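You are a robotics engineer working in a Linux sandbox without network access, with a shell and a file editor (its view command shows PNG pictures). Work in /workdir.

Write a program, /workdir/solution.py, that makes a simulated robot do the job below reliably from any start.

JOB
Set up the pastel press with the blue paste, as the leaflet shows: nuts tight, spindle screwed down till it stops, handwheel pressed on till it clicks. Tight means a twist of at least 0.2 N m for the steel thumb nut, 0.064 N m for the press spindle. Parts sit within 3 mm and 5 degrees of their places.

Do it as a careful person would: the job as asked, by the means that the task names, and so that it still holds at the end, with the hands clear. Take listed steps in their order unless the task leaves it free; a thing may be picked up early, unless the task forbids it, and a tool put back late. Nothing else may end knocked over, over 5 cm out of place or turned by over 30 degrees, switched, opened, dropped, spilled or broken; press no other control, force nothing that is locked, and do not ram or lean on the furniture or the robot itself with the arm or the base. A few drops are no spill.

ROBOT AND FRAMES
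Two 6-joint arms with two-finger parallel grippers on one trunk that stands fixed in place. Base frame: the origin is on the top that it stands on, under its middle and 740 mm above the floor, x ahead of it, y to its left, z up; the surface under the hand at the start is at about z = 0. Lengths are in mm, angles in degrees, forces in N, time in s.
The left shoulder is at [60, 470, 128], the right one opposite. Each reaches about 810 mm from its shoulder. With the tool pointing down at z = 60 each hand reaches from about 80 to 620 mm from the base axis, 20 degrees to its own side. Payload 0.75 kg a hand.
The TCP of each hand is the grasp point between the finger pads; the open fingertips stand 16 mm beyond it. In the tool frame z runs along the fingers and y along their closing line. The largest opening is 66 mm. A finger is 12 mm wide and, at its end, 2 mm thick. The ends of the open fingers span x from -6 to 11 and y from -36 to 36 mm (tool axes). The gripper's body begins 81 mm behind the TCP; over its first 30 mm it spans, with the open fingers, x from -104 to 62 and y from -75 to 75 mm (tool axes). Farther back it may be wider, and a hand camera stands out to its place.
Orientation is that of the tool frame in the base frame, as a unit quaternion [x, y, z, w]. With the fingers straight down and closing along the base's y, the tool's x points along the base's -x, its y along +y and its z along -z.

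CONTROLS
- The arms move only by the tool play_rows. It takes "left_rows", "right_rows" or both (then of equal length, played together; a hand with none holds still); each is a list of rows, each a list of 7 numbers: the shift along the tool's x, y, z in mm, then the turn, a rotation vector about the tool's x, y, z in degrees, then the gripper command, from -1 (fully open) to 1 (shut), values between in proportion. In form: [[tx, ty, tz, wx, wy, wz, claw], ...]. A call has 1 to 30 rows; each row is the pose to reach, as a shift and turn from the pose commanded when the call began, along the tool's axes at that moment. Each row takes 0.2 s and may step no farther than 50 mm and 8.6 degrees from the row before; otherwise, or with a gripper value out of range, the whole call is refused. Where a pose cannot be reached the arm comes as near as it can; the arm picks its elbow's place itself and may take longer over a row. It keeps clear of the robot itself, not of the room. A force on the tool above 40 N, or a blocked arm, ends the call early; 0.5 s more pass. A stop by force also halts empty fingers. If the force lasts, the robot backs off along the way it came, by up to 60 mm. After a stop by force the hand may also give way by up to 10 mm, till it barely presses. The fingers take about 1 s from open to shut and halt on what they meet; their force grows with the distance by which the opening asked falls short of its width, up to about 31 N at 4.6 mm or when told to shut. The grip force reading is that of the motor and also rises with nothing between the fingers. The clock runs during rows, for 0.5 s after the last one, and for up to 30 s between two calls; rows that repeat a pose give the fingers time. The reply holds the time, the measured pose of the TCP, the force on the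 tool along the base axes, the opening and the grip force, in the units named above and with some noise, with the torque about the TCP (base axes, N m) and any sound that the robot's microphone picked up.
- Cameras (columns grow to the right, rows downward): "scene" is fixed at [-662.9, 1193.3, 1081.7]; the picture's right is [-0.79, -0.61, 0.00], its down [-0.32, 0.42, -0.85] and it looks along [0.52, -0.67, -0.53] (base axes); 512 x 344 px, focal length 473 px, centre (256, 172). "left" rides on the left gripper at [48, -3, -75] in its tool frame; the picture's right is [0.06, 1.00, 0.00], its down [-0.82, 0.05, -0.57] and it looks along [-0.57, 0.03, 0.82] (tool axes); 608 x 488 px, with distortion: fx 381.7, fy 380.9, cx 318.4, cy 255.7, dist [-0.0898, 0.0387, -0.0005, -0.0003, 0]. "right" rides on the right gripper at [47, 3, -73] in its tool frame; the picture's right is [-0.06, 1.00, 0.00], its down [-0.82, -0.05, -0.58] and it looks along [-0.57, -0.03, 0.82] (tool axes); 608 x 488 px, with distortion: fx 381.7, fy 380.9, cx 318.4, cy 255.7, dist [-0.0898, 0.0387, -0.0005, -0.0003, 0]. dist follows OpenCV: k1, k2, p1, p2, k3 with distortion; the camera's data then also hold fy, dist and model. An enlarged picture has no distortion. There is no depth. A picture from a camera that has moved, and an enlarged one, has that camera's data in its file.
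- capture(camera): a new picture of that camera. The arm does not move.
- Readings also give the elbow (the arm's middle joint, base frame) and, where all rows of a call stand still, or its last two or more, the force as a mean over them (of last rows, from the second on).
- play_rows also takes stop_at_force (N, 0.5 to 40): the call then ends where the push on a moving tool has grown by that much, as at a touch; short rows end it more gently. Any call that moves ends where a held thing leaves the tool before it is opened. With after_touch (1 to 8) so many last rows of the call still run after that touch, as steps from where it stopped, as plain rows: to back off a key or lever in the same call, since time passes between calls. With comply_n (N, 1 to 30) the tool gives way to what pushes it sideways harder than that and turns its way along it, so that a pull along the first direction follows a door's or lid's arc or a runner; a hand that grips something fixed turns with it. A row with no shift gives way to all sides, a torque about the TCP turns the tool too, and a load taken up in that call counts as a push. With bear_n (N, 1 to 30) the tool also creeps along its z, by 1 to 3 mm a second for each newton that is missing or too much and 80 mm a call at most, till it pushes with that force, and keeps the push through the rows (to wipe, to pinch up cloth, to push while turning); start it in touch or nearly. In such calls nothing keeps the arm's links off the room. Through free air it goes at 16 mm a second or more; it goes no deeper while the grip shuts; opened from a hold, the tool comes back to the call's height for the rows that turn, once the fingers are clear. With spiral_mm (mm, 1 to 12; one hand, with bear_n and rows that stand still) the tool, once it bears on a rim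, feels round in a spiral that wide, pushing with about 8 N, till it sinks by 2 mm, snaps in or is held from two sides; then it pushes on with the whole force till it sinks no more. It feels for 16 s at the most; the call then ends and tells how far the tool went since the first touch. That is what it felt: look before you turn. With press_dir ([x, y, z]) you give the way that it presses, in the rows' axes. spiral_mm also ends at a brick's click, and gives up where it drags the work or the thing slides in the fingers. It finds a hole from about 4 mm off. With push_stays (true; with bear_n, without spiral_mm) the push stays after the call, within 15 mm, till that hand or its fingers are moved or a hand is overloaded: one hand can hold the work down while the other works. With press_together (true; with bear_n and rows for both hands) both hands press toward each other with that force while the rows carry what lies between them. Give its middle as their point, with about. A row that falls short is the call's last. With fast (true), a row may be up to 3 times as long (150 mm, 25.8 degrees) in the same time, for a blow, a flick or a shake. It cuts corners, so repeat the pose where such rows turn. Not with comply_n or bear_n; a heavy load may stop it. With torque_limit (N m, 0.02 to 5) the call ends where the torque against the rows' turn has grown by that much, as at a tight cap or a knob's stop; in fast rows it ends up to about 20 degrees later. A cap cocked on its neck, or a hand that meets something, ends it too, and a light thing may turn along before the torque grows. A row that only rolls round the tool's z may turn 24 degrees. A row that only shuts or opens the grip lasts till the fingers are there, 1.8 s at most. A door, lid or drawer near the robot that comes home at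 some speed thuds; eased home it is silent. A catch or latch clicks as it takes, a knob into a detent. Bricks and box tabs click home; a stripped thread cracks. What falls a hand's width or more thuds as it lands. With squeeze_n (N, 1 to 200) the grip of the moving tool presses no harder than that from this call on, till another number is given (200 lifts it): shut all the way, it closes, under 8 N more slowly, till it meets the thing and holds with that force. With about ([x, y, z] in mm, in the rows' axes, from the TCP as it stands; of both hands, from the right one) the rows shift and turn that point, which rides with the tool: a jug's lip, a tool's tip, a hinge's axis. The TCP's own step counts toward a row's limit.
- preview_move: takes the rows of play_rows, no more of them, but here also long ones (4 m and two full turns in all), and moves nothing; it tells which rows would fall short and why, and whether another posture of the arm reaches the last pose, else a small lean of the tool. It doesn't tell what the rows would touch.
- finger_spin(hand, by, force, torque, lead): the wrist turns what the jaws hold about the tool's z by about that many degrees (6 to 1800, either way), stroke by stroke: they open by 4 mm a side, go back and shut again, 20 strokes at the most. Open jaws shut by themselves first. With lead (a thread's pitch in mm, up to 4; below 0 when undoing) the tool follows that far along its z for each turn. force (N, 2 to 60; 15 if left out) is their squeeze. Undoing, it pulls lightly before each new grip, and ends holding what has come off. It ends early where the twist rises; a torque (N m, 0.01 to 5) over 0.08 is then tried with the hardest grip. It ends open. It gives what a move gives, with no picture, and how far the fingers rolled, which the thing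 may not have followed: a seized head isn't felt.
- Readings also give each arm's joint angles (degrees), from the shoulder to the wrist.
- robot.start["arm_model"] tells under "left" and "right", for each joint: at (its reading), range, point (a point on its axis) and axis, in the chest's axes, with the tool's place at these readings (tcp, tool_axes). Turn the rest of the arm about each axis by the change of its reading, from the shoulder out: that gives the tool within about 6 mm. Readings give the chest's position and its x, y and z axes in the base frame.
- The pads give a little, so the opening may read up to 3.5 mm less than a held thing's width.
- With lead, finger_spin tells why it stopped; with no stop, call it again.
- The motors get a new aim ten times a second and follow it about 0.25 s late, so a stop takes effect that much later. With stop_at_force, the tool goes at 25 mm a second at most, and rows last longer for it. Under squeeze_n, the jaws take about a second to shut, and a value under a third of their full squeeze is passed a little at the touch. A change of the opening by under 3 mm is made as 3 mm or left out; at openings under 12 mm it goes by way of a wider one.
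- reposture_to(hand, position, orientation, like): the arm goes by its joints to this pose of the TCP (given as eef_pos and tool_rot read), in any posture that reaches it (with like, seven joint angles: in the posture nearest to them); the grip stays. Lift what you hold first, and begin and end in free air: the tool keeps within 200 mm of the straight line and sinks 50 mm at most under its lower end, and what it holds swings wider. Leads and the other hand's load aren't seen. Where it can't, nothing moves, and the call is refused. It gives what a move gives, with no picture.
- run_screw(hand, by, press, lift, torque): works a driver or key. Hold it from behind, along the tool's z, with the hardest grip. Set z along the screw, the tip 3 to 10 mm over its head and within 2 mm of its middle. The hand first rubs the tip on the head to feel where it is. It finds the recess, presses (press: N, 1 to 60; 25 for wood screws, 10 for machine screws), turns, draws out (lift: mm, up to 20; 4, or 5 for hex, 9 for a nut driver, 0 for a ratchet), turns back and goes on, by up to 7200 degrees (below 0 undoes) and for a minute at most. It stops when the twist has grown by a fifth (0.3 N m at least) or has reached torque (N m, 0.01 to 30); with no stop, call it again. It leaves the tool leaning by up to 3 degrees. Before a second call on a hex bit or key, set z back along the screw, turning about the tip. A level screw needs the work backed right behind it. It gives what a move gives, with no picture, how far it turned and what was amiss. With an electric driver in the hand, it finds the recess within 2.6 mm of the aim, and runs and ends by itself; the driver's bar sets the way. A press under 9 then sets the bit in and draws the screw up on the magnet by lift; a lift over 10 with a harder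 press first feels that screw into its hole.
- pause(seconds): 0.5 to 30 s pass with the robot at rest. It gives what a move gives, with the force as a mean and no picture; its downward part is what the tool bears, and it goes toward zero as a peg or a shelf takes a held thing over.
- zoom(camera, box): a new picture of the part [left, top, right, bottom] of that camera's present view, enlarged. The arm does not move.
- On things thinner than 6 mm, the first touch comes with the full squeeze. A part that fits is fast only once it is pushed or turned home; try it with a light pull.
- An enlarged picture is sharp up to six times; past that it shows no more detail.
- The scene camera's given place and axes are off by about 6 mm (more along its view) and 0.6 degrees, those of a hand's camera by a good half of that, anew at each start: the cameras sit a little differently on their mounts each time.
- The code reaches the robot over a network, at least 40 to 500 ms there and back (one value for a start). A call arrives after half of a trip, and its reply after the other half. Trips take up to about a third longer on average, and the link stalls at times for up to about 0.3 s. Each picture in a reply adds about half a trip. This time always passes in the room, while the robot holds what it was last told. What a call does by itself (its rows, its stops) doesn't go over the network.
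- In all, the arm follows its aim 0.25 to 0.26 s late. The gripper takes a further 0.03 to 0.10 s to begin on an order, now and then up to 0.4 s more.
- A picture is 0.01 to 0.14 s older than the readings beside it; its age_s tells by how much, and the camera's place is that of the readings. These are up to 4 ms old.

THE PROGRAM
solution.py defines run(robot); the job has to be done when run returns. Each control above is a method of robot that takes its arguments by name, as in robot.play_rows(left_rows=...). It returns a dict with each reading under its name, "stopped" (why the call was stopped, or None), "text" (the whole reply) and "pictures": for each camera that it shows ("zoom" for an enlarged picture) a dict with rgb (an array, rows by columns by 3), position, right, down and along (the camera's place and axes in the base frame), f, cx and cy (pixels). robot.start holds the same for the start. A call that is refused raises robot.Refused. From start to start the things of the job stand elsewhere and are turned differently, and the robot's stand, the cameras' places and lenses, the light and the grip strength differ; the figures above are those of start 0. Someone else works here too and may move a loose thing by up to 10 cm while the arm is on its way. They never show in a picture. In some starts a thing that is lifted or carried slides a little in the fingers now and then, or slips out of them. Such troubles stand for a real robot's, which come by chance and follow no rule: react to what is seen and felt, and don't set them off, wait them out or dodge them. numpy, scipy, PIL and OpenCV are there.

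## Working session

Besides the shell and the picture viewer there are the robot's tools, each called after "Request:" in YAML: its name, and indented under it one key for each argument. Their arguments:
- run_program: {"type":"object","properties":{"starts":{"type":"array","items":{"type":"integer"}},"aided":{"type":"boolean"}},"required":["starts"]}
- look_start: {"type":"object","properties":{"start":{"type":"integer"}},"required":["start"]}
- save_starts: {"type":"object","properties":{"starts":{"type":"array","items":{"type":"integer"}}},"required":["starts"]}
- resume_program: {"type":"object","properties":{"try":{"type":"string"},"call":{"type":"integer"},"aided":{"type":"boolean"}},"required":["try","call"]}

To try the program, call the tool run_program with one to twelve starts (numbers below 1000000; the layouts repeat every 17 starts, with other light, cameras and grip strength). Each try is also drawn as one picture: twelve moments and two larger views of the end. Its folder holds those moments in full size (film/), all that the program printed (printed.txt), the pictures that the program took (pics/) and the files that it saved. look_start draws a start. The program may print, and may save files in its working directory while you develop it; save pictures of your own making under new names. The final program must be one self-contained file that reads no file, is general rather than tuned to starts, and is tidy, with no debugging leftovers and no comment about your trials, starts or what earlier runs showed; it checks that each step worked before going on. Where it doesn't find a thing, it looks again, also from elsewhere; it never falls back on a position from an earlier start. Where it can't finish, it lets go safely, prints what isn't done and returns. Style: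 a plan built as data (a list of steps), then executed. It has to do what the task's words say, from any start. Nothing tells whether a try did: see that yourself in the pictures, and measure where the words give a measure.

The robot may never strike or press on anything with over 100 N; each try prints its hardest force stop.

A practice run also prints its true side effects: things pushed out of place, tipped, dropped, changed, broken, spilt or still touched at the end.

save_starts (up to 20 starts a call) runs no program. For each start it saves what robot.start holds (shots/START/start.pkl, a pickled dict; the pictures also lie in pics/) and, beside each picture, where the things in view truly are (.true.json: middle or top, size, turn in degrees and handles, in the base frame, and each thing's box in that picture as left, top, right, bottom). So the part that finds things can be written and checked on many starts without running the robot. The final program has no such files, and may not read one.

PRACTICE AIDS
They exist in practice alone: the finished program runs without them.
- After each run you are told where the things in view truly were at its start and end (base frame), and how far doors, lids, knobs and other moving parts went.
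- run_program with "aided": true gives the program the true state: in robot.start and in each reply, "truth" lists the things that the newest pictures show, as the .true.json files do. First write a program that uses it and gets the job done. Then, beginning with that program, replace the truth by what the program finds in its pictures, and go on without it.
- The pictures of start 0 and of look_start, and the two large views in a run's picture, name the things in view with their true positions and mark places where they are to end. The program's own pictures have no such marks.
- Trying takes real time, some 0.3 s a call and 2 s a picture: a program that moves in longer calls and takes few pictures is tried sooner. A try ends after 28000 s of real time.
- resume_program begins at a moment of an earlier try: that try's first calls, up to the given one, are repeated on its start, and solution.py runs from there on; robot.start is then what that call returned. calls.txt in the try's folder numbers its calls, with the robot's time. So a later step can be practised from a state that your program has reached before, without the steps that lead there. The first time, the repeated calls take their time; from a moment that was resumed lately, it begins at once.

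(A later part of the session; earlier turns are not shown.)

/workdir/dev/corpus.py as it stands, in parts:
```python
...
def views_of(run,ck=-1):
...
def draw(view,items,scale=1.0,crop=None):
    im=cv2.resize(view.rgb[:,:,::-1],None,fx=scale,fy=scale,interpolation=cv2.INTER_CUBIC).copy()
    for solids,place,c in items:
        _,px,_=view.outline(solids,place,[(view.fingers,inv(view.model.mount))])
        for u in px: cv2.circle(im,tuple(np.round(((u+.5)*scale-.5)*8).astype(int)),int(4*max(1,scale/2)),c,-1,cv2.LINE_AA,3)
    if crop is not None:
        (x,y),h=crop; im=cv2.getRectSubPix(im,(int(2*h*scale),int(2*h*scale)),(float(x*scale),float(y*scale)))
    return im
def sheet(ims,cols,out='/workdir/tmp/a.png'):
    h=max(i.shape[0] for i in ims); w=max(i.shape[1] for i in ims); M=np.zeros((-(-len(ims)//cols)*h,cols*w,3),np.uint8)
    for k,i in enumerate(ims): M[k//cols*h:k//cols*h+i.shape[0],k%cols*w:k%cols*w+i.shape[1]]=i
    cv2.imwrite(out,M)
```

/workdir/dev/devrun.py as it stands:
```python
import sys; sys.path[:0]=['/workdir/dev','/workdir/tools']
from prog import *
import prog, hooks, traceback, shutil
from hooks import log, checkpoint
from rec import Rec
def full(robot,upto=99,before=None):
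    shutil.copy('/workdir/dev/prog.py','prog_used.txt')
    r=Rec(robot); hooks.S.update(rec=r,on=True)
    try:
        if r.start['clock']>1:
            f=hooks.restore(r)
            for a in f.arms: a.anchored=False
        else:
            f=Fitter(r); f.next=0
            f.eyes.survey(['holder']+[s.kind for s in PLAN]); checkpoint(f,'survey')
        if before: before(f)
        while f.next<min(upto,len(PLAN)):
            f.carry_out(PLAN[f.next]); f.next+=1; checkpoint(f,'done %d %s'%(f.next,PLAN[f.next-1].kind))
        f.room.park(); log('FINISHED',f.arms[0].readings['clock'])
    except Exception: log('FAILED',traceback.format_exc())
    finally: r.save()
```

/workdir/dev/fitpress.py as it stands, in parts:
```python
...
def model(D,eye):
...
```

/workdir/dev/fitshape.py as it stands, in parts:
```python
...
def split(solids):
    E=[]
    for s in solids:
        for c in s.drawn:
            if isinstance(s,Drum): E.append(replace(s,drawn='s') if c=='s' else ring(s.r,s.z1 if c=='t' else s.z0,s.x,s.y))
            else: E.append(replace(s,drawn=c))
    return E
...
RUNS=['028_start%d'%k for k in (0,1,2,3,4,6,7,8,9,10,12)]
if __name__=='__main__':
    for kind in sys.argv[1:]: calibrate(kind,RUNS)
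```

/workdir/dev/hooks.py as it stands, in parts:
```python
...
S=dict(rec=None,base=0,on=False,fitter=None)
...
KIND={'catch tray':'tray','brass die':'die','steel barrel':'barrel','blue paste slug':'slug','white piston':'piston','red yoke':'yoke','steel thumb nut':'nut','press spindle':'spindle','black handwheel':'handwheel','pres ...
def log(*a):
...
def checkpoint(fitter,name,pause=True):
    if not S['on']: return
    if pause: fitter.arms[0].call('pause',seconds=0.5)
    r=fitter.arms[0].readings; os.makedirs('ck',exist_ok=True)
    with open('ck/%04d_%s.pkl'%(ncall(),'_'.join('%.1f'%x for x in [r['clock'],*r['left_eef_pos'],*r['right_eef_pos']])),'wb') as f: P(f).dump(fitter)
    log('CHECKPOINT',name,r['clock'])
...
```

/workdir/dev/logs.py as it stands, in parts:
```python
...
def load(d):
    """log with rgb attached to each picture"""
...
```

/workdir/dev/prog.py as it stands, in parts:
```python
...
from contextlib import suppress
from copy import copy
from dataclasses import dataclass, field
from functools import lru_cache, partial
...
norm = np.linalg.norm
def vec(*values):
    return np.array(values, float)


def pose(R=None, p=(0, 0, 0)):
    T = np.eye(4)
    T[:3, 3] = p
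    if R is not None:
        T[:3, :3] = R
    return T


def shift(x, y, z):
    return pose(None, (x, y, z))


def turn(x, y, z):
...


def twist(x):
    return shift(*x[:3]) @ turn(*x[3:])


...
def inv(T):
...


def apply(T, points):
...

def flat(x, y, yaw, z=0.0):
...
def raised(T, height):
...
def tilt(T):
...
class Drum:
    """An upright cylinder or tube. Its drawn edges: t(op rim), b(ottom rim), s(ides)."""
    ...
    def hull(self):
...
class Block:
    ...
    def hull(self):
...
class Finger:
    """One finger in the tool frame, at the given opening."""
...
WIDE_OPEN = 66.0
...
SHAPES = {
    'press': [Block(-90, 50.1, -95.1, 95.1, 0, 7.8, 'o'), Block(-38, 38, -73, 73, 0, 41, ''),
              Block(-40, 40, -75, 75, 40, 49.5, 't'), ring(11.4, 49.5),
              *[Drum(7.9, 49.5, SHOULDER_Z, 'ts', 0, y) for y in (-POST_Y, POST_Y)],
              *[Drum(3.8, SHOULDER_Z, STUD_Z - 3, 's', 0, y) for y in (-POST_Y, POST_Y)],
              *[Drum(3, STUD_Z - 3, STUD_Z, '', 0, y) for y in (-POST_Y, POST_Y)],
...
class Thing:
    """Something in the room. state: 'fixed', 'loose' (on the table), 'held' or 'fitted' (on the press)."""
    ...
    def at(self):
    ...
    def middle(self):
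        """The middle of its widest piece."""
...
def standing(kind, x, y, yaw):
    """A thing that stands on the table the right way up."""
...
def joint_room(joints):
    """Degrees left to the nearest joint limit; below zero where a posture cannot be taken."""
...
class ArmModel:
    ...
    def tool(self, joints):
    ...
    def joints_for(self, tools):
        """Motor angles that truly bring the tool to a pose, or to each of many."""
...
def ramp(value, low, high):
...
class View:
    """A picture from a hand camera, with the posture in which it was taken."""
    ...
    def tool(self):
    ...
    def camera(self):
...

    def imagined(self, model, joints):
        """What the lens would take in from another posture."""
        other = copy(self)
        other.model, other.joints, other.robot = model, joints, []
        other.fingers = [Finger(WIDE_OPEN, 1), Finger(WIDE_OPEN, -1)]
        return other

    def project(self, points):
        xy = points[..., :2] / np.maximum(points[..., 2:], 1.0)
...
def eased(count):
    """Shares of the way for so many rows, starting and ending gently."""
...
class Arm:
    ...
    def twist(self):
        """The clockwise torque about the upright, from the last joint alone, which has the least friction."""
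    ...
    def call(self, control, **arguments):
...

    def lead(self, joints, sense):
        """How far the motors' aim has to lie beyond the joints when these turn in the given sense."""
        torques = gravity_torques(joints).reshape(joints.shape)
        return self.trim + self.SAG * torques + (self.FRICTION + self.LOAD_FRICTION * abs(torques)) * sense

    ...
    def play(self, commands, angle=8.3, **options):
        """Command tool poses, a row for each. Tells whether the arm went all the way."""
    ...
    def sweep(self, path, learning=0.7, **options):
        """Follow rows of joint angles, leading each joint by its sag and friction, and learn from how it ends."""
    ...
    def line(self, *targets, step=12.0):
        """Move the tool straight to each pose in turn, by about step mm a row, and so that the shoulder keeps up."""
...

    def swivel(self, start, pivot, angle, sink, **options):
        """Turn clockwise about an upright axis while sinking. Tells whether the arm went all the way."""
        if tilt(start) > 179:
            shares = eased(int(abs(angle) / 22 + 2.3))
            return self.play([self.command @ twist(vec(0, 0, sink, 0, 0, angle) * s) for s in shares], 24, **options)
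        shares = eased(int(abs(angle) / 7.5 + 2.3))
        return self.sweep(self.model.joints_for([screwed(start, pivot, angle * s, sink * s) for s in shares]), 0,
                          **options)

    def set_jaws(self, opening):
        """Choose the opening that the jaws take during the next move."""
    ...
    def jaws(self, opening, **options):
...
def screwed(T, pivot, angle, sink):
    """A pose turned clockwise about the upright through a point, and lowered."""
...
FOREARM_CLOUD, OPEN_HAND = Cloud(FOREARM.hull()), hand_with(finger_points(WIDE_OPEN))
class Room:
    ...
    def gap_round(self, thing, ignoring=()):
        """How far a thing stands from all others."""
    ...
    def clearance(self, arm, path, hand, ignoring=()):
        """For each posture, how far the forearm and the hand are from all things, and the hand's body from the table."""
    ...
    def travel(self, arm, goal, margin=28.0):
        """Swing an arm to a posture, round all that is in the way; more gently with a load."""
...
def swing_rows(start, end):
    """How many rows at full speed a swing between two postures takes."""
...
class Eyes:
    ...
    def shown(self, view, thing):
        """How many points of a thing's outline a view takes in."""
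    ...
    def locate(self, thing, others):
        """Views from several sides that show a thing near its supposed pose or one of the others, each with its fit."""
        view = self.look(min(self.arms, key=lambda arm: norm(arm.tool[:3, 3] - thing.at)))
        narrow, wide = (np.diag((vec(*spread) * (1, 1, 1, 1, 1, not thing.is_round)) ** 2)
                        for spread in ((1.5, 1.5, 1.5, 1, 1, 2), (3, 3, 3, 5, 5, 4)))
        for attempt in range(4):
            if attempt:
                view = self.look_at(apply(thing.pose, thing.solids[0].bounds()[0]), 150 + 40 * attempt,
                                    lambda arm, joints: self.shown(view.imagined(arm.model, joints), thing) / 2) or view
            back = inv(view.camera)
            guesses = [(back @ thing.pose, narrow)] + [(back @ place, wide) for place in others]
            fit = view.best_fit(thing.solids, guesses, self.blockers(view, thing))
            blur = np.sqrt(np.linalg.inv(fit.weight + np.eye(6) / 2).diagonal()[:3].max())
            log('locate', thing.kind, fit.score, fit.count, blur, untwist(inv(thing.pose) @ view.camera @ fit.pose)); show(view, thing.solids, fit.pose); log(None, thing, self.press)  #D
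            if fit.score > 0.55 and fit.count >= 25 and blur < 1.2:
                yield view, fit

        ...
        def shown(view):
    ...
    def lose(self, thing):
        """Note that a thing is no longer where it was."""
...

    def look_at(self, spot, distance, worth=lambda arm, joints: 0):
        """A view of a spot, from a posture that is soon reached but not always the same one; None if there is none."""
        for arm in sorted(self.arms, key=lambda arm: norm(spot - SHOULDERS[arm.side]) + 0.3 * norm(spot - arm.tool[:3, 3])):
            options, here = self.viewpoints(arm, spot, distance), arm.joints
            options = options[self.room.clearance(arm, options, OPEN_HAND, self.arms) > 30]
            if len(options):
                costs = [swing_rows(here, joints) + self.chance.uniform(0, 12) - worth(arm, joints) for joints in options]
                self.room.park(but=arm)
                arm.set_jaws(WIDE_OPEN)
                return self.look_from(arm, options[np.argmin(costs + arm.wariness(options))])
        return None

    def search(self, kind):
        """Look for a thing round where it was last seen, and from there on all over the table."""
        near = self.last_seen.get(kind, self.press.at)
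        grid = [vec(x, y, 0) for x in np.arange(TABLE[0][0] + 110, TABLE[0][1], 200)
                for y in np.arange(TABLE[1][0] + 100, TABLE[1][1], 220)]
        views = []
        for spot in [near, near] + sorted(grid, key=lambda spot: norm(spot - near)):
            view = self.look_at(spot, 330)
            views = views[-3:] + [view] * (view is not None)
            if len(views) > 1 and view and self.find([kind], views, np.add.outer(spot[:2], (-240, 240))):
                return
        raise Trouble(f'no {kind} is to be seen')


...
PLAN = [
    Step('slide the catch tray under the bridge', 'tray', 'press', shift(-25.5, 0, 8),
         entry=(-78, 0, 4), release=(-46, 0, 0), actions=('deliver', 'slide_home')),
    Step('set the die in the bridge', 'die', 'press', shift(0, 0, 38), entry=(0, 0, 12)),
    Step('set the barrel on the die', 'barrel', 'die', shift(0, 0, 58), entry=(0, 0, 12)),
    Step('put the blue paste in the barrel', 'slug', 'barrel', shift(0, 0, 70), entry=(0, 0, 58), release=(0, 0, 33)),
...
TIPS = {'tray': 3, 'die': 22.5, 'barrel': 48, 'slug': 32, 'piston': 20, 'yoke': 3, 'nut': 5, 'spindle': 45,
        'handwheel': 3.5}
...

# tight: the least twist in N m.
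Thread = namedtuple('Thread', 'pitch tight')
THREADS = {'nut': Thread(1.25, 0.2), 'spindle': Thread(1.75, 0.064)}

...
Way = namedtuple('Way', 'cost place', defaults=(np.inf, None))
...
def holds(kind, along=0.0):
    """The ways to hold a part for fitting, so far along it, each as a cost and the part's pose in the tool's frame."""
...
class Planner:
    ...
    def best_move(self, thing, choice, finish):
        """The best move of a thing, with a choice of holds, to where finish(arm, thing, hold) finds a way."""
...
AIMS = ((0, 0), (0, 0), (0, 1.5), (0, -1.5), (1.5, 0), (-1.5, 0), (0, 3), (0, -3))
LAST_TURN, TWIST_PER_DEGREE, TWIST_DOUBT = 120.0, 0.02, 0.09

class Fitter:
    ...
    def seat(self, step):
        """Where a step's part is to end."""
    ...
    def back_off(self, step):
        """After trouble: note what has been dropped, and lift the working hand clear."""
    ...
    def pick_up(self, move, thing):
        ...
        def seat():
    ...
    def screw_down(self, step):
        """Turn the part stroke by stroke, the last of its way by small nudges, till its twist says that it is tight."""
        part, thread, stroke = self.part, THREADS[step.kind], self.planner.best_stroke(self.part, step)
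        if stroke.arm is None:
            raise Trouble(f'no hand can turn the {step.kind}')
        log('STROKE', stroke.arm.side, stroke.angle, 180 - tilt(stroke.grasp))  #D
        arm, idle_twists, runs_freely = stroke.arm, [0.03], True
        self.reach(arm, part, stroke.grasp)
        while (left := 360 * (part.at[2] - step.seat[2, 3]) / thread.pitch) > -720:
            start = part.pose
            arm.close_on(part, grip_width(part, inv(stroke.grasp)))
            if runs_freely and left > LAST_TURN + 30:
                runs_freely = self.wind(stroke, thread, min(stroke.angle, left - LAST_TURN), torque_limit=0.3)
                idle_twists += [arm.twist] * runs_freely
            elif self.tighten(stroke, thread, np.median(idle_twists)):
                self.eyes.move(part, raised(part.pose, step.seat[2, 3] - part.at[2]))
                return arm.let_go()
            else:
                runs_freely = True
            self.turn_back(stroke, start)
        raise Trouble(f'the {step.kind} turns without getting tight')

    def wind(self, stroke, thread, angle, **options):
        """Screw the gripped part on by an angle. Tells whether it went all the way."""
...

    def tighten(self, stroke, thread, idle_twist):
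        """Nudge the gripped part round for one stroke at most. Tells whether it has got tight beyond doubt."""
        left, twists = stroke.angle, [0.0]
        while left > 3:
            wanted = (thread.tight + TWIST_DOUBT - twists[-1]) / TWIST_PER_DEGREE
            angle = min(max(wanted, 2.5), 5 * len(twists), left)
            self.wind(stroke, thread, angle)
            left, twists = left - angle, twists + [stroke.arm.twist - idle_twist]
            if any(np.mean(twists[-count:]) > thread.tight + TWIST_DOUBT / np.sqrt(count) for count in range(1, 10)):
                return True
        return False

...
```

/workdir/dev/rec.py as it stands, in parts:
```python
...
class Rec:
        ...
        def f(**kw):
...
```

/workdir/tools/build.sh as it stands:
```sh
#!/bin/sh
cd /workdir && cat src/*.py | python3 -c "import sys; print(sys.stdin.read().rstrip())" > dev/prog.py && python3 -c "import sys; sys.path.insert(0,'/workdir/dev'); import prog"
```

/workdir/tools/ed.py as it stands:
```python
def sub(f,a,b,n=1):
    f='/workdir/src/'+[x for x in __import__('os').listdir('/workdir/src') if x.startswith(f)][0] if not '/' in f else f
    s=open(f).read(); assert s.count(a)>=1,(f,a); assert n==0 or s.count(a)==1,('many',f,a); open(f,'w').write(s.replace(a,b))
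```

```bash
cd /workdir && python3 - <<'E'
import sys; sys.path.insert(0,'tools')
from ed import sub
# imagined views
sub('30','''    def imagined(self, model, joints):
        """What the lens would take in from another posture."""
        other = copy(self)
        other.model, other.joints, other.robot = model, joints, []
        other.fingers = [Finger(WIDE_OPEN, 1), Finger(WIDE_OPEN, -1)]
        return other

''','')
sub('00','from copy import copy\n','')
sub('50','''    def lead(self, joints, sense):''','''    def imagine(self, joints):
        """A view that tells what the lens would take in from a posture."""
        return View(self.robot.start['pictures'][self.side], self.model, joints, WIDE_OPEN)

    def lead(self, joints, sense):''')
sub('60','''lambda arm, joints: self.shown(view.imagined(arm.model, joints), thing) / 2) or view''','''lambda view: self.shown(view, thing) / 2) or view''')
sub('60','worth=lambda arm, joints: 0):','worth=lambda view: 0):')
sub('60','''                costs = [swing_rows(here, joints) + self.chance.uniform(0, 12) - worth(arm, joints) for joints in options]
''','''                costs = [swing_rows(here, joints) + self.chance.uniform(0, 12) - worth(arm.imagine(joints))
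                         for joints in options]
''')
sub('60','''    def search(self, kind):''','''    def look_round(self, thing, views):
        """The views of a thing so far, and one more from near by and from another side."""
        def worth(view):
            sides = np.array([other.camera[:3, 3] - thing.middle for other in (view, *views)])
            sides /= norm(sides, axis=1, keepdims=True)
            return 60 * norm(sides[1:] - sides[0], axis=1).min(initial=0.9) + 25 * np.log(self.shown(view, thing) + 5)

        view = self.look_at(thing.middle, 170 + 25 * len(views), worth)
        return views + [view] * (view is not None)

    def search(self, kind):''')
# screwing
sub('50','''    def swivel(self, start, pivot, angle, sink, **options):
        """Turn clockwise about an upright axis while sinking. Tells whether the arm went all the way."""
        if tilt(start) > 179:
            shares = eased(int(abs(angle) / 22 + 2.3))
            return self.play([self.command @ twist(vec(0, 0, sink, 0, 0, angle) * s) for s in shares], 24, **options)
        shares = eased(int(abs(angle) / 7.5 + 2.3))
        return self.sweep(self.model.joints_for([screwed(start, pivot, angle * s, sink * s) for s in shares]), 0,
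                          **options)
''','''    def swivel(self, start, pivot, angle, sink, dip=0.0, **options):
        """Turn clockwise about an upright axis while sinking, on the way by a dip more. Tells whether that got done."""
        upright = tilt(start) > 179
        shares = eased(int(abs(angle) / (22 if upright else 7.5) + 2.3))
        stages = list(zip(angle * shares, sink * shares + dip * ramp(shares, 1, 0.7)))
        if upright:
            return self.play([self.command @ flat(0, 0, *stage) for stage in stages], 24, **options)
        return self.sweep(self.model.joints_for([screwed(start, pivot, *stage) for stage in stages]), 0, **options)
''')
sub('65','''# tight: the least twist in N m.
Thread = namedtuple('Thread', 'pitch tight')
THREADS = {'nut': Thread(1.25, 0.2), 'spindle': Thread(1.75, 0.064)}''','''# tight: the least twist in N m. The spindle's is above the 0.064 that is asked, since it has to reach its stop too.
Thread = namedtuple('Thread', 'pitch tight')
THREADS = {'nut': Thread(1.25, 0.2), 'spindle': Thread(1.75, 0.14)}''')
sub('80','''LAST_TURN, TWIST_PER_DEGREE, TWIST_DOUBT = 120.0, 0.02, 0.09''','''LAST_TURN, TWIST_PER_DEGREE, TWIST_DOUBT, IDLE_TWIST = 120.0, 0.02, 0.09, 0.03''')
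sub('80','''        arm, idle_twists, runs_freely = stroke.arm, [0.03], True
''','''        arm, runs_freely = stroke.arm, True
''')
sub('80','''                runs_freely = self.wind(stroke, thread, min(stroke.angle, left - LAST_TURN), torque_limit=0.3)
                idle_twists += [arm.twist] * runs_freely
            elif self.tighten(stroke, thread, np.median(idle_twists)):''','''                has_caught = part.at[2] < step.seat[2, 3] + step.release[2] - thread.pitch
                runs_freely = self.wind(stroke, thread, min(stroke.angle, left - LAST_TURN),
                                        dip=0 if has_caught else 6, torque_limit=0.3)
            elif self.tighten(stroke, thread):''')
sub('80','def tighten(self, stroke, thread, idle_twist):','def tighten(self, stroke, thread):')
sub('80','stroke.arm.twist - idle_twist]','stroke.arm.twist - IDLE_TWIST]')
E
sh tools/build.sh
cat > dev/droprun.py <<'E'
import sys; sys.path[:0]=['/workdir/dev','/workdir/tools']
from prog import *
import hooks, pickle
from hooks import log, checkpoint, KIND
from devrun import full
def drop(f,arm,rng,most=70):
    """carry the held part over a free place, tilt it and open the fingers while moving"""
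    th=arm.held
    for _ in range(400):
        spot=th.at*(1,1,0)+np.r_[rng.uniform(-90,90,2),0]
        if not(60<spot[0]<520 and abs(spot[1])<480) or f.room.gap_round(Thing('s',shift(*spot),'loose',[Drum(40,0,40)]))<20: continue
        t0=arm.tool; tool=pose(t0[:3,:3],spot+(0,0,rng.uniform(110,160)+30*(not th.is_round)))@turn(rng.uniform(-most,most)*0.7,rng.uniform(-most,most),0)
        end=shift(*rng.uniform(-15,15,2),0)@tool
        j=arm.model.joints_for([tool,end])
        if joint_room(j).min()>5 and f.room.clearance(arm,j,OPEN_HAND).min()>30 and abs(j[0]-j[1]).max()<15: break
    f.room.travel(arm,j[0])
    arm.held=None; arm.set_jaws(66); arm.line(end,step=6); arm.call('pause',seconds=2)
    th.pose=arm.tool@arm.hold
    f.eyes.lose(th)
    return th
def collect(f):
    rec=hooks.S['rec']; rng=np.random.default_rng(int(abs(rec.start['left_eef_pos'][0])*10)); out=[]
    for th in [t for t in f.room.things if t.kind in TIPS]:
        try:
            move=f.planner.best_move(th,holds(th.kind),lambda *_:Way(0))
            f.pick_up(move,th); drop(f,move.arm,rng)
        except Trouble as t:
            log('TROUBLE',t); f.part=None; f.back_off(PLAN[0])
            if th.state!='lost': 
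                for a in f.arms:
                    if a.held: a.held=None; a.jaws(66); f.eyes.lose(th)
                if th.state!='lost': continue
        try:
            near=f.eyes.last_seen[th.kind]; e=dict(kind=th.kind,near=near,wide=[],close=[],things=[(t.kind,t.pose.copy(),t.state,t.solids) for t in f.room.things]); T=None
            for _ in range(3):
                f.eyes.look_at(near,330); e['wide'].append(rec.n)
                c=[t for t in rec.truth if KIND.get(t['name'])==th.kind and not any(norm(o.at[:2]-t['centre'][:2])<8 for o in f.room.things)]
                T=min(c,key=lambda t:norm(t['centre']-near)) if c else T
            if T is None: log('GONE',th.kind); continue
            ghost=standing(th.kind,*T['centre'][:2],T['yaw']+90*(th.kind=='tray')); ghost.pose=raised(ghost.pose,T['centre'][2]-ghost.middle[2]); views=[]
            for _ in range(3): views=f.eyes.look_round(ghost,views); e['close'].append(rec.n)
            e['truth']=T; out.append(e); log('FELL',th.kind,T['centre'],'tilt',T['tilt'],'yaw',T['yaw'],'far',norm((T['centre']-near)[:2]))
            f.room.things.append(Thing('fallen',flat(*T['centre'][:2],T['yaw']+90*(th.kind=='tray')),'loose',[Drum(30,0,T['foot_top_z'][1])] if th.is_round else th.solids))
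            pickle.dump(out,open('fallen.pkl','wb'))
        except Trouble as t: log('TROUBLE',t)
    checkpoint(f,'collected')
E
cat > solution.py <<'E'
import sys; sys.path.insert(0,'/workdir/dev')
from droprun import full, collect
def run(robot): full(robot,0,collect)
E
python3 -c "import solution"
```

```text
(no output)
```

Request:
run_program:
  starts: [0,1,2,3,4,5,9,10,12,13,14,16]
  aided: true

```text
start 0: the program ran to its end; ended at 724 s after 328 calls; force stops 0; side effects: none; picture: runs/032_start0/film.png
truly, at the start (base frame, mm): catch tray middle [188.0, 314.0, 8.0], turned 79.0 degrees; brass die middle [184.0, 103.0, 16.0], turned -112.0 degrees; steel barrel middle [279.0, 412.0, 35.0], turned 102.0 degrees; blue paste slug middle [280.0, 66.0, 23.0], turned 157.0 degrees; white piston middle [340.0, -91.0, 16.0], turned 156.0 degrees; red yoke middle [230.0, -422.0, 11.0], turned -2.0 degrees; steel thumb nut middle [258.0, -247.0, 8.0], turned -92.0 degrees; press spindle middle [30.0, -256.0, 37.0], turned 87.0 degrees; black handwheel middle [273.0, -543.0, 9.0], turned -156.0 degrees; press leaflet middle [509.0, 95.0, 133.0], turned -96.0 degrees
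truly, at the end (base frame, mm): catch tray middle [186.0, 257.0, 8.0], turned 111.0 degrees; brass die middle [194.0, 131.0, 19.0], turned -106.0 degrees; steel barrel middle [397.0, 409.0, 25.0], turned 61.0 degrees; white piston middle [418.0, -170.0, 16.0], turned 154.0 degrees; red yoke middle [275.0, -426.0, 11.0], turned -3.0 degrees; steel thumb nut middle [326.0, -324.0, 8.0], turned -57.0 degrees; steel thumb nut middle [341.0, -225.0, 8.0], turned -20.0 degrees; black handwheel middle [355.0, -534.0, 9.0], turned -156.0 degrees; yellow paste tub middle [600.0, -480.0, 40.0], turned -81.0 degrees; green paste tub middle [588.0, -595.0, 40.0], turned -95.0 degrees

start 1: the program ran to its end; ended at 846 s after 340 calls; force stops 0; side effects: none; picture: runs/032_start1/film.png
truly, at the start (base frame, mm): catch tray middle [369.0, 274.0, 8.0], turned -6.0 degrees; brass die middle [349.0, 76.0, 16.0], turned 42.0 degrees; steel barrel middle [223.0, 390.0, 35.0], turned 155.0 degrees; blue paste slug middle [261.0, 198.0, 23.0], turned 21.0 degrees; white piston middle [125.0, 202.0, 16.0], turned -70.0 degrees; red yoke middle [166.0, -222.0, 11.0], turned 14.0 degrees; steel thumb nut middle [373.0, -314.0, 8.0], turned 42.0 degrees; steel thumb nut middle [207.0, -383.0, 8.0], turned -99.0 degrees; press spindle middle [414.0, -99.0, 37.0], turned -129.0 degrees; black handwheel middle [415.0, -184.0, 9.0], turned -95.0 degrees; press leaflet middle [611.0, 231.0, 133.0], turned -92.0 degrees
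truly, at the end (base frame, mm): catch tray middle [325.0, 227.0, 8.0], turned -20.0 degrees; brass die middle [390.0, 15.0, 16.0], turned -37.0 degrees; steel barrel middle [98.0, 299.0, 35.0], turned 134.0 degrees; blue paste slug middle [217.0, 129.0, 23.0], turned 19.0 degrees; white piston middle [92.0, 183.0, 16.0], turned -75.0 degrees; red yoke middle [119.0, -201.0, 11.0], turned 15.0 degrees; steel thumb nut middle [362.0, -259.0, 14.0], turned -10.0 degrees; steel thumb nut middle [225.0, -265.0, 8.0], turned -122.0 degrees; black handwheel middle [518.0, -83.0, 9.0], turned 35.0 degrees

start 2: the program ran to its end; ended at 278 s after 134 calls; force stops 0; side effects: press spindle is still touched; picture: runs/032_start2/film.png
truly, at the start (base frame, mm): catch tray middle [360.0, 322.0, 8.0], turned -30.0 degrees; brass die middle [466.0, 108.0, 16.0], turned -26.0 degrees; steel barrel middle [227.0, 0.0, 35.0], turned -22.0 degrees; blue paste slug middle [452.0, -136.0, 23.0], turned -88.0 degrees; white piston middle [361.0, 123.0, 16.0], turned 162.0 degrees; red yoke middle [246.0, -367.0, 11.0], turned 146.0 degrees; steel thumb nut middle [276.0, -233.0, 8.0], turned -107.0 degrees; steel thumb nut middle [482.0, -278.0, 8.0], turned -170.0 degrees; press spindle middle [329.0, -241.0, 37.0], turned 157.0 degrees; black handwheel middle [62.0, -180.0, 9.0], turned 124.0 degrees; press leaflet middle [627.0, 181.0, 133.0], turned -86.0 degrees
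truly, at the end (base frame, mm): catch tray middle [360.0, 322.0, 8.0], turned -30.0 degrees; brass die middle [466.0, 108.0, 16.0], turned -26.0 degrees; steel barrel middle [57.0, 74.0, 24.0], turned 175.0 degrees; blue paste slug middle [452.0, -136.0, 23.0], turned -88.0 degrees; white piston middle [361.0, 123.0, 16.0], turned 162.0 degrees; red yoke middle [246.0, -367.0, 11.0], turned 146.0 degrees; steel thumb nut middle [276.0, -233.0, 8.0], turned -107.0 degrees; steel thumb nut middle [482.0, -278.0, 8.0], turned -170.0 degrees; press spindle middle [329.0, -242.0, 80.0], turned 157.0 degrees; black handwheel middle [150.0, -337.0, 12.0], turned 162.0 degrees; yellow paste tub middle [700.0, -480.0, 40.0], turned -81.0 degrees

start 3: the program ran to its end; ended at 175 s after 85 calls; force stops 0; side effects: press wheel on the floor; picture: runs/032_start3/film.png
truly, at the start (base frame, mm): catch tray middle [137.0, 252.0, 8.0], turned -53.0 degrees; brass die middle [189.0, 129.0, 16.0], turned 46.0 degrees; steel barrel middle [287.0, 160.0, 35.0], turned -122.0 degrees; blue paste slug middle [409.0, 13.0, 23.0], turned 131.0 degrees; white piston middle [403.0, 175.0, 16.0], turned 123.0 degrees; red yoke middle [546.0, -236.0, 11.0], turned 61.0 degrees; steel thumb nut middle [422.0, -103.0, 8.0], turned 39.0 degrees; steel thumb nut middle [351.0, -339.0, 8.0], turned 120.0 degrees; press spindle middle [240.0, -235.0, 37.0], turned 68.0 degrees; press leaflet middle [604.0, 204.0, 133.0], turned -93.0 degrees
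truly, at the end (base frame, mm): catch tray middle [137.0, 252.0, 8.0], turned -53.0 degrees; brass die middle [189.0, 129.0, 16.0], turned 46.0 degrees; steel barrel middle [287.0, 160.0, 35.0], turned -122.0 degrees; blue paste slug middle [409.0, 13.0, 23.0], turned 131.0 degrees; red yoke middle [546.0, -236.0, 11.0], turned 61.0 degrees; steel thumb nut middle [422.0, -103.0, 8.0], turned 39.0 degrees; steel thumb nut middle [351.0, -339.0, 8.0], turned 120.0 degrees; press spindle middle [240.0, -235.0, 37.0], turned 68.0 degrees; black handwheel middle [-356.0, -452.0, -731.0], turned 145.0 degrees

start 4: the program ran to its end; ended at 600 s after 324 calls; force stops 0; side effects: none; picture: runs/032_start4/film.png
truly, at the start (base frame, mm): catch tray middle [240.0, 166.0, 8.0], turned -18.0 degrees; brass die middle [236.0, 337.0, 16.0], turned -177.0 degrees; steel barrel middle [141.0, 143.0, 35.0], turned -33.0 degrees; blue paste slug middle [379.0, 173.0, 23.0], turned 139.0 degrees; white piston middle [399.0, 51.0, 16.0], turned -165.0 degrees; red yoke middle [9.0, -234.0, 11.0], turned 54.0 degrees; steel thumb nut middle [407.0, -87.0, 8.0], turned -55.0 degrees; steel thumb nut middle [310.0, -423.0, 8.0], turned -100.0 degrees; press spindle middle [261.0, -235.0, 37.0], turned 139.0 degrees; black handwheel middle [159.0, -124.0, 9.0], turned 85.0 degrees; press leaflet middle [589.0, 295.0, 133.0], turned -94.0 degrees
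truly, at the end (base frame, mm): catch tray middle [236.0, 203.0, 26.0], turned -8.0 degrees; brass die middle [190.0, 249.0, 16.0], turned 145.0 degrees; steel barrel middle [62.0, 185.0, 35.0], turned -33.0 degrees; blue paste slug middle [443.0, 220.0, 23.0], turned 137.0 degrees; white piston middle [410.0, 94.0, 16.0], turned -171.0 degrees; red yoke middle [122.0, -118.0, 11.0], turned 36.0 degrees; steel thumb nut middle [404.0, -63.0, 14.0], turned 142.0 degrees; steel thumb nut middle [344.0, -530.0, 8.0], turned 130.0 degrees; press spindle middle [270.0, -366.0, 12.0], turned -166.0 degrees; black handwheel middle [72.0, -84.0, 9.0], turned -6.0 degrees; press leaflet middle [589.0, 295.0, 133.0], turned -94.0 degrees

start 5: the program ran to its end; ended at 453 s after 225 calls; force stops 0; side effects: none; picture: runs/032_start5/film.png
truly, at the start (base frame, mm): catch tray middle [210.0, 386.0, 8.0], turned -67.0 degrees; brass die middle [205.0, 285.0, 16.0], turned -6.0 degrees; steel barrel middle [468.0, -41.0, 35.0], turned 96.0 degrees; blue paste slug middle [442.0, 194.0, 23.0], turned -13.0 degrees; white piston middle [336.0, 170.0, 16.0], turned -69.0 degrees; red yoke middle [337.0, -279.0, 11.0], turned -146.0 degrees; steel thumb nut middle [425.0, 86.0, 8.0], turned -160.0 degrees; steel thumb nut middle [484.0, -101.0, 8.0], turned -179.0 degrees; press spindle middle [212.0, -230.0, 37.0], turned -154.0 degrees; black handwheel middle [175.0, -155.0, 9.0], turned -149.0 degrees; press leaflet middle [606.0, 293.0, 133.0], turned -92.0 degrees
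truly, at the end (base frame, mm): catch tray middle [299.0, 341.0, 8.0], turned -60.0 degrees; brass die middle [205.0, 285.0, 16.0], turned -6.0 degrees; steel barrel middle [458.0, -73.0, 25.0], turned -95.0 degrees; blue paste slug middle [442.0, 194.0, 23.0], turned -13.0 degrees; white piston middle [336.0, 170.0, 16.0], turned -69.0 degrees; red yoke middle [337.0, -279.0, 11.0], turned -146.0 degrees; steel thumb nut middle [416.0, 29.0, 8.0], turned 129.0 degrees; steel thumb nut middle [489.0, -211.0, 8.0], turned 125.0 degrees; press spindle middle [294.0, -278.0, 18.0], turned -89.0 degrees; black handwheel middle [242.0, -299.0, 29.0], turned 161.0 degrees; press leaflet middle [606.0, 293.0, 133.0], turned -92.0 degrees

start 9: the program ran to its end; ended at 613 s after 319 calls; force stops 0; side effects: none; picture: runs/032_start9/film.png
truly, at the start (base frame, mm): catch tray middle [283.0, 227.0, 8.0], turned -70.0 degrees; brass die middle [174.0, 279.0, 16.0], turned 13.0 degrees; steel barrel middle [398.0, 30.0, 35.0], turned 149.0 degrees; blue paste slug middle [495.0, -7.0, 23.0], turned 101.0 degrees; white piston middle [219.0, 437.0, 16.0], turned 18.0 degrees; red yoke middle [272.0, -490.0, 11.0], turned -86.0 degrees; steel thumb nut middle [440.0, -48.0, 8.0], turned -179.0 degrees; steel thumb nut middle [151.0, -340.0, 8.0], turned 53.0 degrees; press spindle middle [101.0, -221.0, 37.0], turned -98.0 degrees; black handwheel middle [399.0, -266.0, 9.0], turned 161.0 degrees; press leaflet middle [552.0, 368.0, 133.0], turned -105.0 degrees; green paste tub middle [638.0, -545.0, 40.0], turned -95.0 degrees
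truly, at the end (base frame, mm): catch tray middle [231.0, 171.0, 8.0], turned -95.0 degrees; brass die middle [172.0, 278.0, 16.0], turned 21.0 degrees; steel barrel middle [435.0, 69.0, 35.0], turned 148.0 degrees; blue paste slug middle [511.0, -22.0, 23.0], turned 84.0 degrees; white piston middle [250.0, 490.0, 16.0], turned -9.0 degrees; red yoke middle [331.0, -400.0, 11.0], turned -83.0 degrees; steel thumb nut middle [41.0, -362.0, 8.0], turned 168.0 degrees; press spindle middle [110.0, -198.0, 12.0], turned -74.0 degrees; black handwheel middle [402.0, -298.0, 9.0], turned 168.0 degrees; press leaflet middle [552.0, 368.0, 133.0], turned -105.0 degrees

start 10: the program ran to its end; ended at 677 s after 327 calls; force stops 0; side effects: none; picture: runs/032_start10/film.png
truly, at the start (base frame, mm): catch tray middle [90.0, 292.0, 8.0], turned 175.0 degrees; brass die middle [278.0, 230.0, 16.0], turned -3.0 degrees; steel barrel middle [290.0, 61.0, 35.0], turned -2.0 degrees; blue paste slug middle [349.0, -10.0, 23.0], turned 78.0 degrees; white piston middle [280.0, 132.0, 16.0], turned -120.0 degrees; red yoke middle [433.0, -305.0, 11.0], turned 31.0 degrees; steel thumb nut middle [104.0, -326.0, 8.0], turned -23.0 degrees; steel thumb nut middle [96.0, -252.0, 8.0], turned -68.0 degrees; press spindle middle [367.0, -74.0, 37.0], turned -100.0 degrees; black handwheel middle [371.0, -169.0, 9.0], turned 91.0 degrees; press leaflet middle [531.0, 222.0, 133.0], turned -94.0 degrees
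truly, at the end (base frame, mm): catch tray middle [152.0, 330.0, 8.0], turned 19.0 degrees; brass die middle [313.0, 408.0, 16.0], turned -31.0 degrees; steel barrel middle [76.0, 8.0, 24.0], turned 21.0 degrees; blue paste slug middle [417.0, -7.0, 19.0], turned -71.0 degrees; white piston middle [294.0, 104.0, 16.0], turned -125.0 degrees; red yoke middle [399.0, -353.0, 17.0], turned 25.0 degrees; steel thumb nut middle [237.0, -282.0, 13.0], turned -63.0 degrees; steel thumb nut middle [176.0, -293.0, 8.0], turned 134.0 degrees; press spindle middle [412.0, -173.0, 12.0], turned -123.0 degrees; black handwheel middle [436.0, -226.0, 9.0], turned 86.0 degrees; press leaflet middle [531.0, 222.0, 133.0], turned -94.0 degrees; yellow paste tub middle [600.0, -480.0, 40.0], turned -81.0 degrees; green paste tub middle [588.0, -595.0, 40.0], turned -95.0 degrees

start 12: the program ran to its end; ended at 671 s after 327 calls; force stops 0; side effects: none; picture: runs/032_start12/film.png
truly, at the start (base frame, mm): catch tray middle [227.0, 124.0, 8.0], turned -6.0 degrees; brass die middle [397.0, 206.0, 16.0], turned -100.0 degrees; steel barrel middle [93.0, 129.0, 35.0], turned -90.0 degrees; blue paste slug middle [455.0, 323.0, 23.0], turned 11.0 degrees; white piston middle [514.0, 113.0, 16.0], turned -40.0 degrees; red yoke middle [499.0, -57.0, 11.0], turned 107.0 degrees; steel thumb nut middle [408.0, -146.0, 8.0], turned -14.0 degrees; steel thumb nut middle [175.0, -294.0, 8.0], turned -26.0 degrees; press spindle middle [229.0, -111.0, 37.0], turned 104.0 degrees; black handwheel middle [426.0, -287.0, 9.0], turned -116.0 degrees; press leaflet middle [634.0, 391.0, 133.0], turned -91.0 degrees
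truly, at the end (base frame, mm): catch tray middle [270.0, 167.0, 8.0], turned -3.0 degrees; brass die middle [372.0, 279.0, 16.0], turned 29.0 degrees; steel barrel middle [148.0, -15.0, 25.0], turned -159.0 degrees; blue paste slug middle [391.0, 398.0, 23.0], turned 15.0 degrees; white piston middle [468.0, 160.0, 16.0], turned -31.0 degrees; red yoke middle [505.0, -13.0, 11.0], turned 78.0 degrees; steel thumb nut middle [562.0, -182.0, 14.0], turned 27.0 degrees; steel thumb nut middle [54.0, -389.0, 8.0], turned -42.0 degrees; press spindle middle [182.0, -134.0, 12.0], turned 73.0 degrees; black handwheel middle [494.0, -365.0, 9.0], turned -128.0 degrees; press leaflet middle [634.0, 391.0, 133.0], turned -91.0 degrees

start 13: the program ran to its end; ended at 487 s after 232 calls; force stops 0; side effects: press nut1 is still touched; picture: runs/032_start13/film.png
truly, at the start (base frame, mm): catch tray middle [87.0, 173.0, 8.0], turned -36.0 degrees; brass die middle [312.0, 361.0, 16.0], turned 77.0 degrees; steel barrel middle [428.0, 262.0, 35.0], turned -155.0 degrees; blue paste slug middle [300.0, 116.0, 23.0], turned 65.0 degrees; white piston middle [195.0, 220.0, 16.0], turned 4.0 degrees; red yoke middle [28.0, -296.0, 11.0], turned -43.0 degrees; steel thumb nut middle [154.0, -117.0, 8.0], turned -93.0 degrees; steel thumb nut middle [329.0, -182.0, 8.0], turned 18.0 degrees; press spindle middle [216.0, -185.0, 37.0], turned 47.0 degrees; black handwheel middle [390.0, -326.0, 9.0], turned 174.0 degrees; press leaflet middle [578.0, 279.0, 133.0], turned -91.0 degrees; green paste tub middle [638.0, -545.0, 40.0], turned -95.0 degrees
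truly, at the end (base frame, mm): catch tray middle [87.0, 173.0, 8.0], turned -36.0 degrees; brass die middle [367.0, 355.0, 16.0], turned 81.0 degrees; steel barrel middle [286.0, 249.0, 25.0], turned -55.0 degrees; blue paste slug middle [300.0, 116.0, 23.0], turned 65.0 degrees; white piston middle [233.0, 175.0, 16.0], turned 1.0 degrees; red yoke middle [28.0, -296.0, 11.0], turned -43.0 degrees; steel thumb nut middle [92.0, -224.0, 8.0], turned -97.0 degrees; steel thumb nut middle [331.0, -181.0, 54.0], turned 19.0 degrees; press spindle middle [163.0, -132.0, 12.0], turned 79.0 degrees; black handwheel middle [430.0, -191.0, 9.0], turned -125.0 degrees; yellow paste tub middle [650.0, -430.0, 40.0], turned -81.0 degrees; press leaflet middle [578.0, 279.0, 133.0], turned -91.0 degrees

start 14: the program ran to its end; ended at 648 s after 339 calls; force stops 0; side effects: none; picture: runs/032_start14/film.png
truly, at the start (base frame, mm): catch tray middle [293.0, 88.0, 8.0], turned 80.0 degrees; brass die middle [183.0, 30.0, 16.0], turned 151.0 degrees; steel barrel middle [402.0, 318.0, 35.0], turned -8.0 degrees; blue paste slug middle [421.0, 167.0, 23.0], turned -92.0 degrees; white piston middle [288.0, 233.0, 16.0], turned -126.0 degrees; red yoke middle [546.0, -136.0, 11.0], turned 115.0 degrees; steel thumb nut middle [587.0, -328.0, 8.0], turned 39.0 degrees; black handwheel middle [433.0, -421.0, 9.0], turned -143.0 degrees; press leaflet middle [596.0, 322.0, 133.0], turned -89.0 degrees
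truly, at the end (base frame, mm): catch tray middle [215.0, 136.0, 8.0], turned 48.0 degrees; brass die middle [101.0, 185.0, 19.0], turned -138.0 degrees; steel barrel middle [484.0, 424.0, 25.0], turned -82.0 degrees; blue paste slug middle [354.0, 85.0, 23.0], turned -79.0 degrees; white piston middle [247.0, 261.0, 16.0], turned -129.0 degrees; red yoke middle [519.0, -105.0, 17.0], turned 124.0 degrees; steel thumb nut middle [597.0, -346.0, 8.0], turned 174.0 degrees; steel thumb nut middle [490.0, -202.0, 8.0], turned 174.0 degrees; press spindle middle [49.0, -139.0, 12.0], turned 41.0 degrees; black handwheel middle [416.0, -337.0, 9.0], turned 83.0 degrees; press leaflet middle [628.0, 319.0, 133.0], turned -94.0 degrees

start 16: the program ran to its end; ended at 637 s after 327 calls; force stops 0; side effects: none; picture: runs/032_start16/film.png
truly, at the start (base frame, mm): catch tray middle [110.0, 149.0, 8.0], turned 108.0 degrees; brass die middle [196.0, 389.0, 16.0], turned 56.0 degrees; steel barrel middle [481.0, -12.0, 35.0], turned -40.0 degrees; blue paste slug middle [286.0, 271.0, 23.0], turned -12.0 degrees; white piston middle [390.0, 334.0, 16.0], turned 162.0 degrees; red yoke middle [110.0, -117.0, 11.0], turned -1.0 degrees; steel thumb nut middle [310.0, -193.0, 8.0], turned -117.0 degrees; steel thumb nut middle [479.0, -179.0, 8.0], turned -75.0 degrees; press spindle middle [496.0, -132.0, 37.0], turned 174.0 degrees; black handwheel middle [93.0, -335.0, 9.0], turned -125.0 degrees; press leaflet middle [529.0, 359.0, 133.0], turned -90.0 degrees
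truly, at the end (base frame, mm): brass die middle [219.0, 405.0, 19.0], turned 66.0 degrees; steel barrel middle [480.0, 104.0, 25.0], turned 127.0 degrees; blue paste slug middle [285.0, 269.0, 23.0], turned -13.0 degrees; white piston middle [322.0, 257.0, 16.0], turned 155.0 degrees; red yoke middle [79.0, -96.0, 17.0], turned -17.0 degrees; steel thumb nut middle [341.0, -262.0, 8.0], turned -37.0 degrees; steel thumb nut middle [399.0, -91.0, 8.0], turned 155.0 degrees; press spindle middle [255.0, -213.0, 12.0], turned -139.0 degrees; black handwheel middle [186.0, -355.0, 29.0], turned -176.0 degrees; press leaflet middle [529.0, 359.0, 133.0], turned -90.0 degrees
```

```bash
cd /workdir; grep -h FELL runs/032_*/log.txt | sed 's/\[[^]]*\]//g' | awk '{a[$2]=a[$2]" "$4"("int($8)")"} END{for(k in a)print k,a[k]}'; grep -E "GONE|TROUBLE|Error|Trouble:" runs/032_*/log.txt | cut -c10-150
```

```text
yoke  0(28) 0(20) 90(12) 180(73) 90(43) 90(96) 180(71) 0(24)
barrel  90(87) 0(5) 90(135) 90(49) 90(92) 90(35) 90(59) 90(88) 0(20) 90(153) 0(36)
spindle  78(133) 78(194) 78(68) 78(24) 78(7) 78(65) 78(137) 78(77) 100(88) 78(48)
nut  180(49) 0(16) 180(66) 90(20) 180(63) 90(138) 180(79) 90(54) 0(13) 0(11) 180(103) 180(38) 180(120) 90(51) 180(39) 0(4) 180(69) 0(6) 180(66)
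die  38(40) 180(99) 180(105) 180(67) 0(8) 38(40) 38(26) 180(65) 0(2)
piston  0(2) 0(15) 0(21) 0(23) 0(13) 0(24) 0(50) 0(22) 0(20)
handwheel  0(79) 180(142) 0(87) 0(27) 180(96) 0(64) 90(25) 16(70) 0(538) 0(68) 90(199) 0(19)
slug  0(19) 0(11) 90(47) 0(40) 0(26) 0(5) 0(27) 0(17)
tray  0(30) 0(38) 180(55) 0(22) 0(31) 180(160) 90(38) 0(1) 0(36)
start0/log.txt:[97] TROUBLE the handwheel is not where it was
start0/log.txt:[311] TROUBLE the yoke has left the fingers
start10/log.txt:[97] TROUBLE the handwheel is not where it was
start13/log.txt:UnboundLocalError: cannot access local variable 'j' where it is not associated with a value
start16/log.txt:[310] TROUBLE the slug has left the fingers
start2/log.txt:UnboundLocalError: cannot access local variable 'j' where it is not associated with a value
start3/log.txt:ValueError: not enough values to unpack (expected 3, got 0)
start4/log.txt:[70] TROUBLE the handwheel is not where it was
start4/log.txt:[175] TROUBLE the nut has left the fingers
start5/log.txt:ValueError: matmul: Input operand 1 does not have enough dimensions (has 0, gufunc core with signature (n?,k),(k,m?)->(n?,m?) 
start9/log.txt:[129] TROUBLE the nut has left the fingers
start9/log.txt:[249] TROUBLE the die has left the fingers
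```

```bash
cd /workdir && grep -B14 "^ValueError" runs/032_start[35]/log.txt | grep -E "File|Error" | cut -c20-150; cat > dev/fallen.py <<'E'
from corpus import *
def examples(kinds=None,runs=None):
    for d in sorted(glob.glob('/workdir/runs/032_start*/fallen.pkl')):
        run=d.split('/')[-2]
        if runs and run[9:] not in runs: continue
        f,views=views_of(run); by={v.call:v for v in views}
        for e in pickle.load(open(d,'rb')):
            if kinds and e['kind'] not in kinds: continue
            f.room.things=[Thing(k,p,s,[] if k in SHAPES else so) for k,p,s,so in e['things']]
            e['wide']=[by[n] for n in e['wide'] if n in by]; e['close']=[by[n] for n in e['close'] if n in by]; e['run']=run[9:]
            yield f,e
if __name__=='__main__':
    ims=[]
    for f,e in examples(sys.argv[1].split(',')):
        T=e['truth']
        if T['tilt']<5: continue
        for v in e['close']:
            c=apply(inv(v.camera),T['centre']); r=norm(np.ptp(hull(SHAPES[e['kind']]),axis=0))/2*381/c[2]
            im=draw(v,[],125/r,(v.project(c),r)); cv2.putText(im,'%s %d'%(e['run'],T['tilt']),(2,12),0,0.45,(0,0,255)); ims.append(im)
    sheet(ims[:36],6)
E
cd dev && python3 fallen.py die,spindle
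```

```text
.txt-  File "/workdir/dev/prog.py", line 1550, in easiest
.txt-  File "/workdir/dev/prog.py", line 1082, in clearance
.txt-  File "/workdir/dev/prog.py", line 1031, in distances
.txt-  File "/workdir/dev/prog.py", line 1006, in distances
.txt:ValueError: not enough values to unpack (expected 3, got 0)
.txt-  File "/workdir/dev/devrun.py", line 16, in full
.txt-  File "/workdir/dev/droprun.py", line 26, in collect
.txt-  File "/workdir/dev/prog.py", line 1789, in pick_up
.txt-  File "/workdir/dev/prog.py", line 1779, in grip
.txt:ValueError: matmul: Input operand 1 does not have enough dimensions (has 0, gufunc core with signature (n?,k),(k,m?)->(n?,m?) 
```

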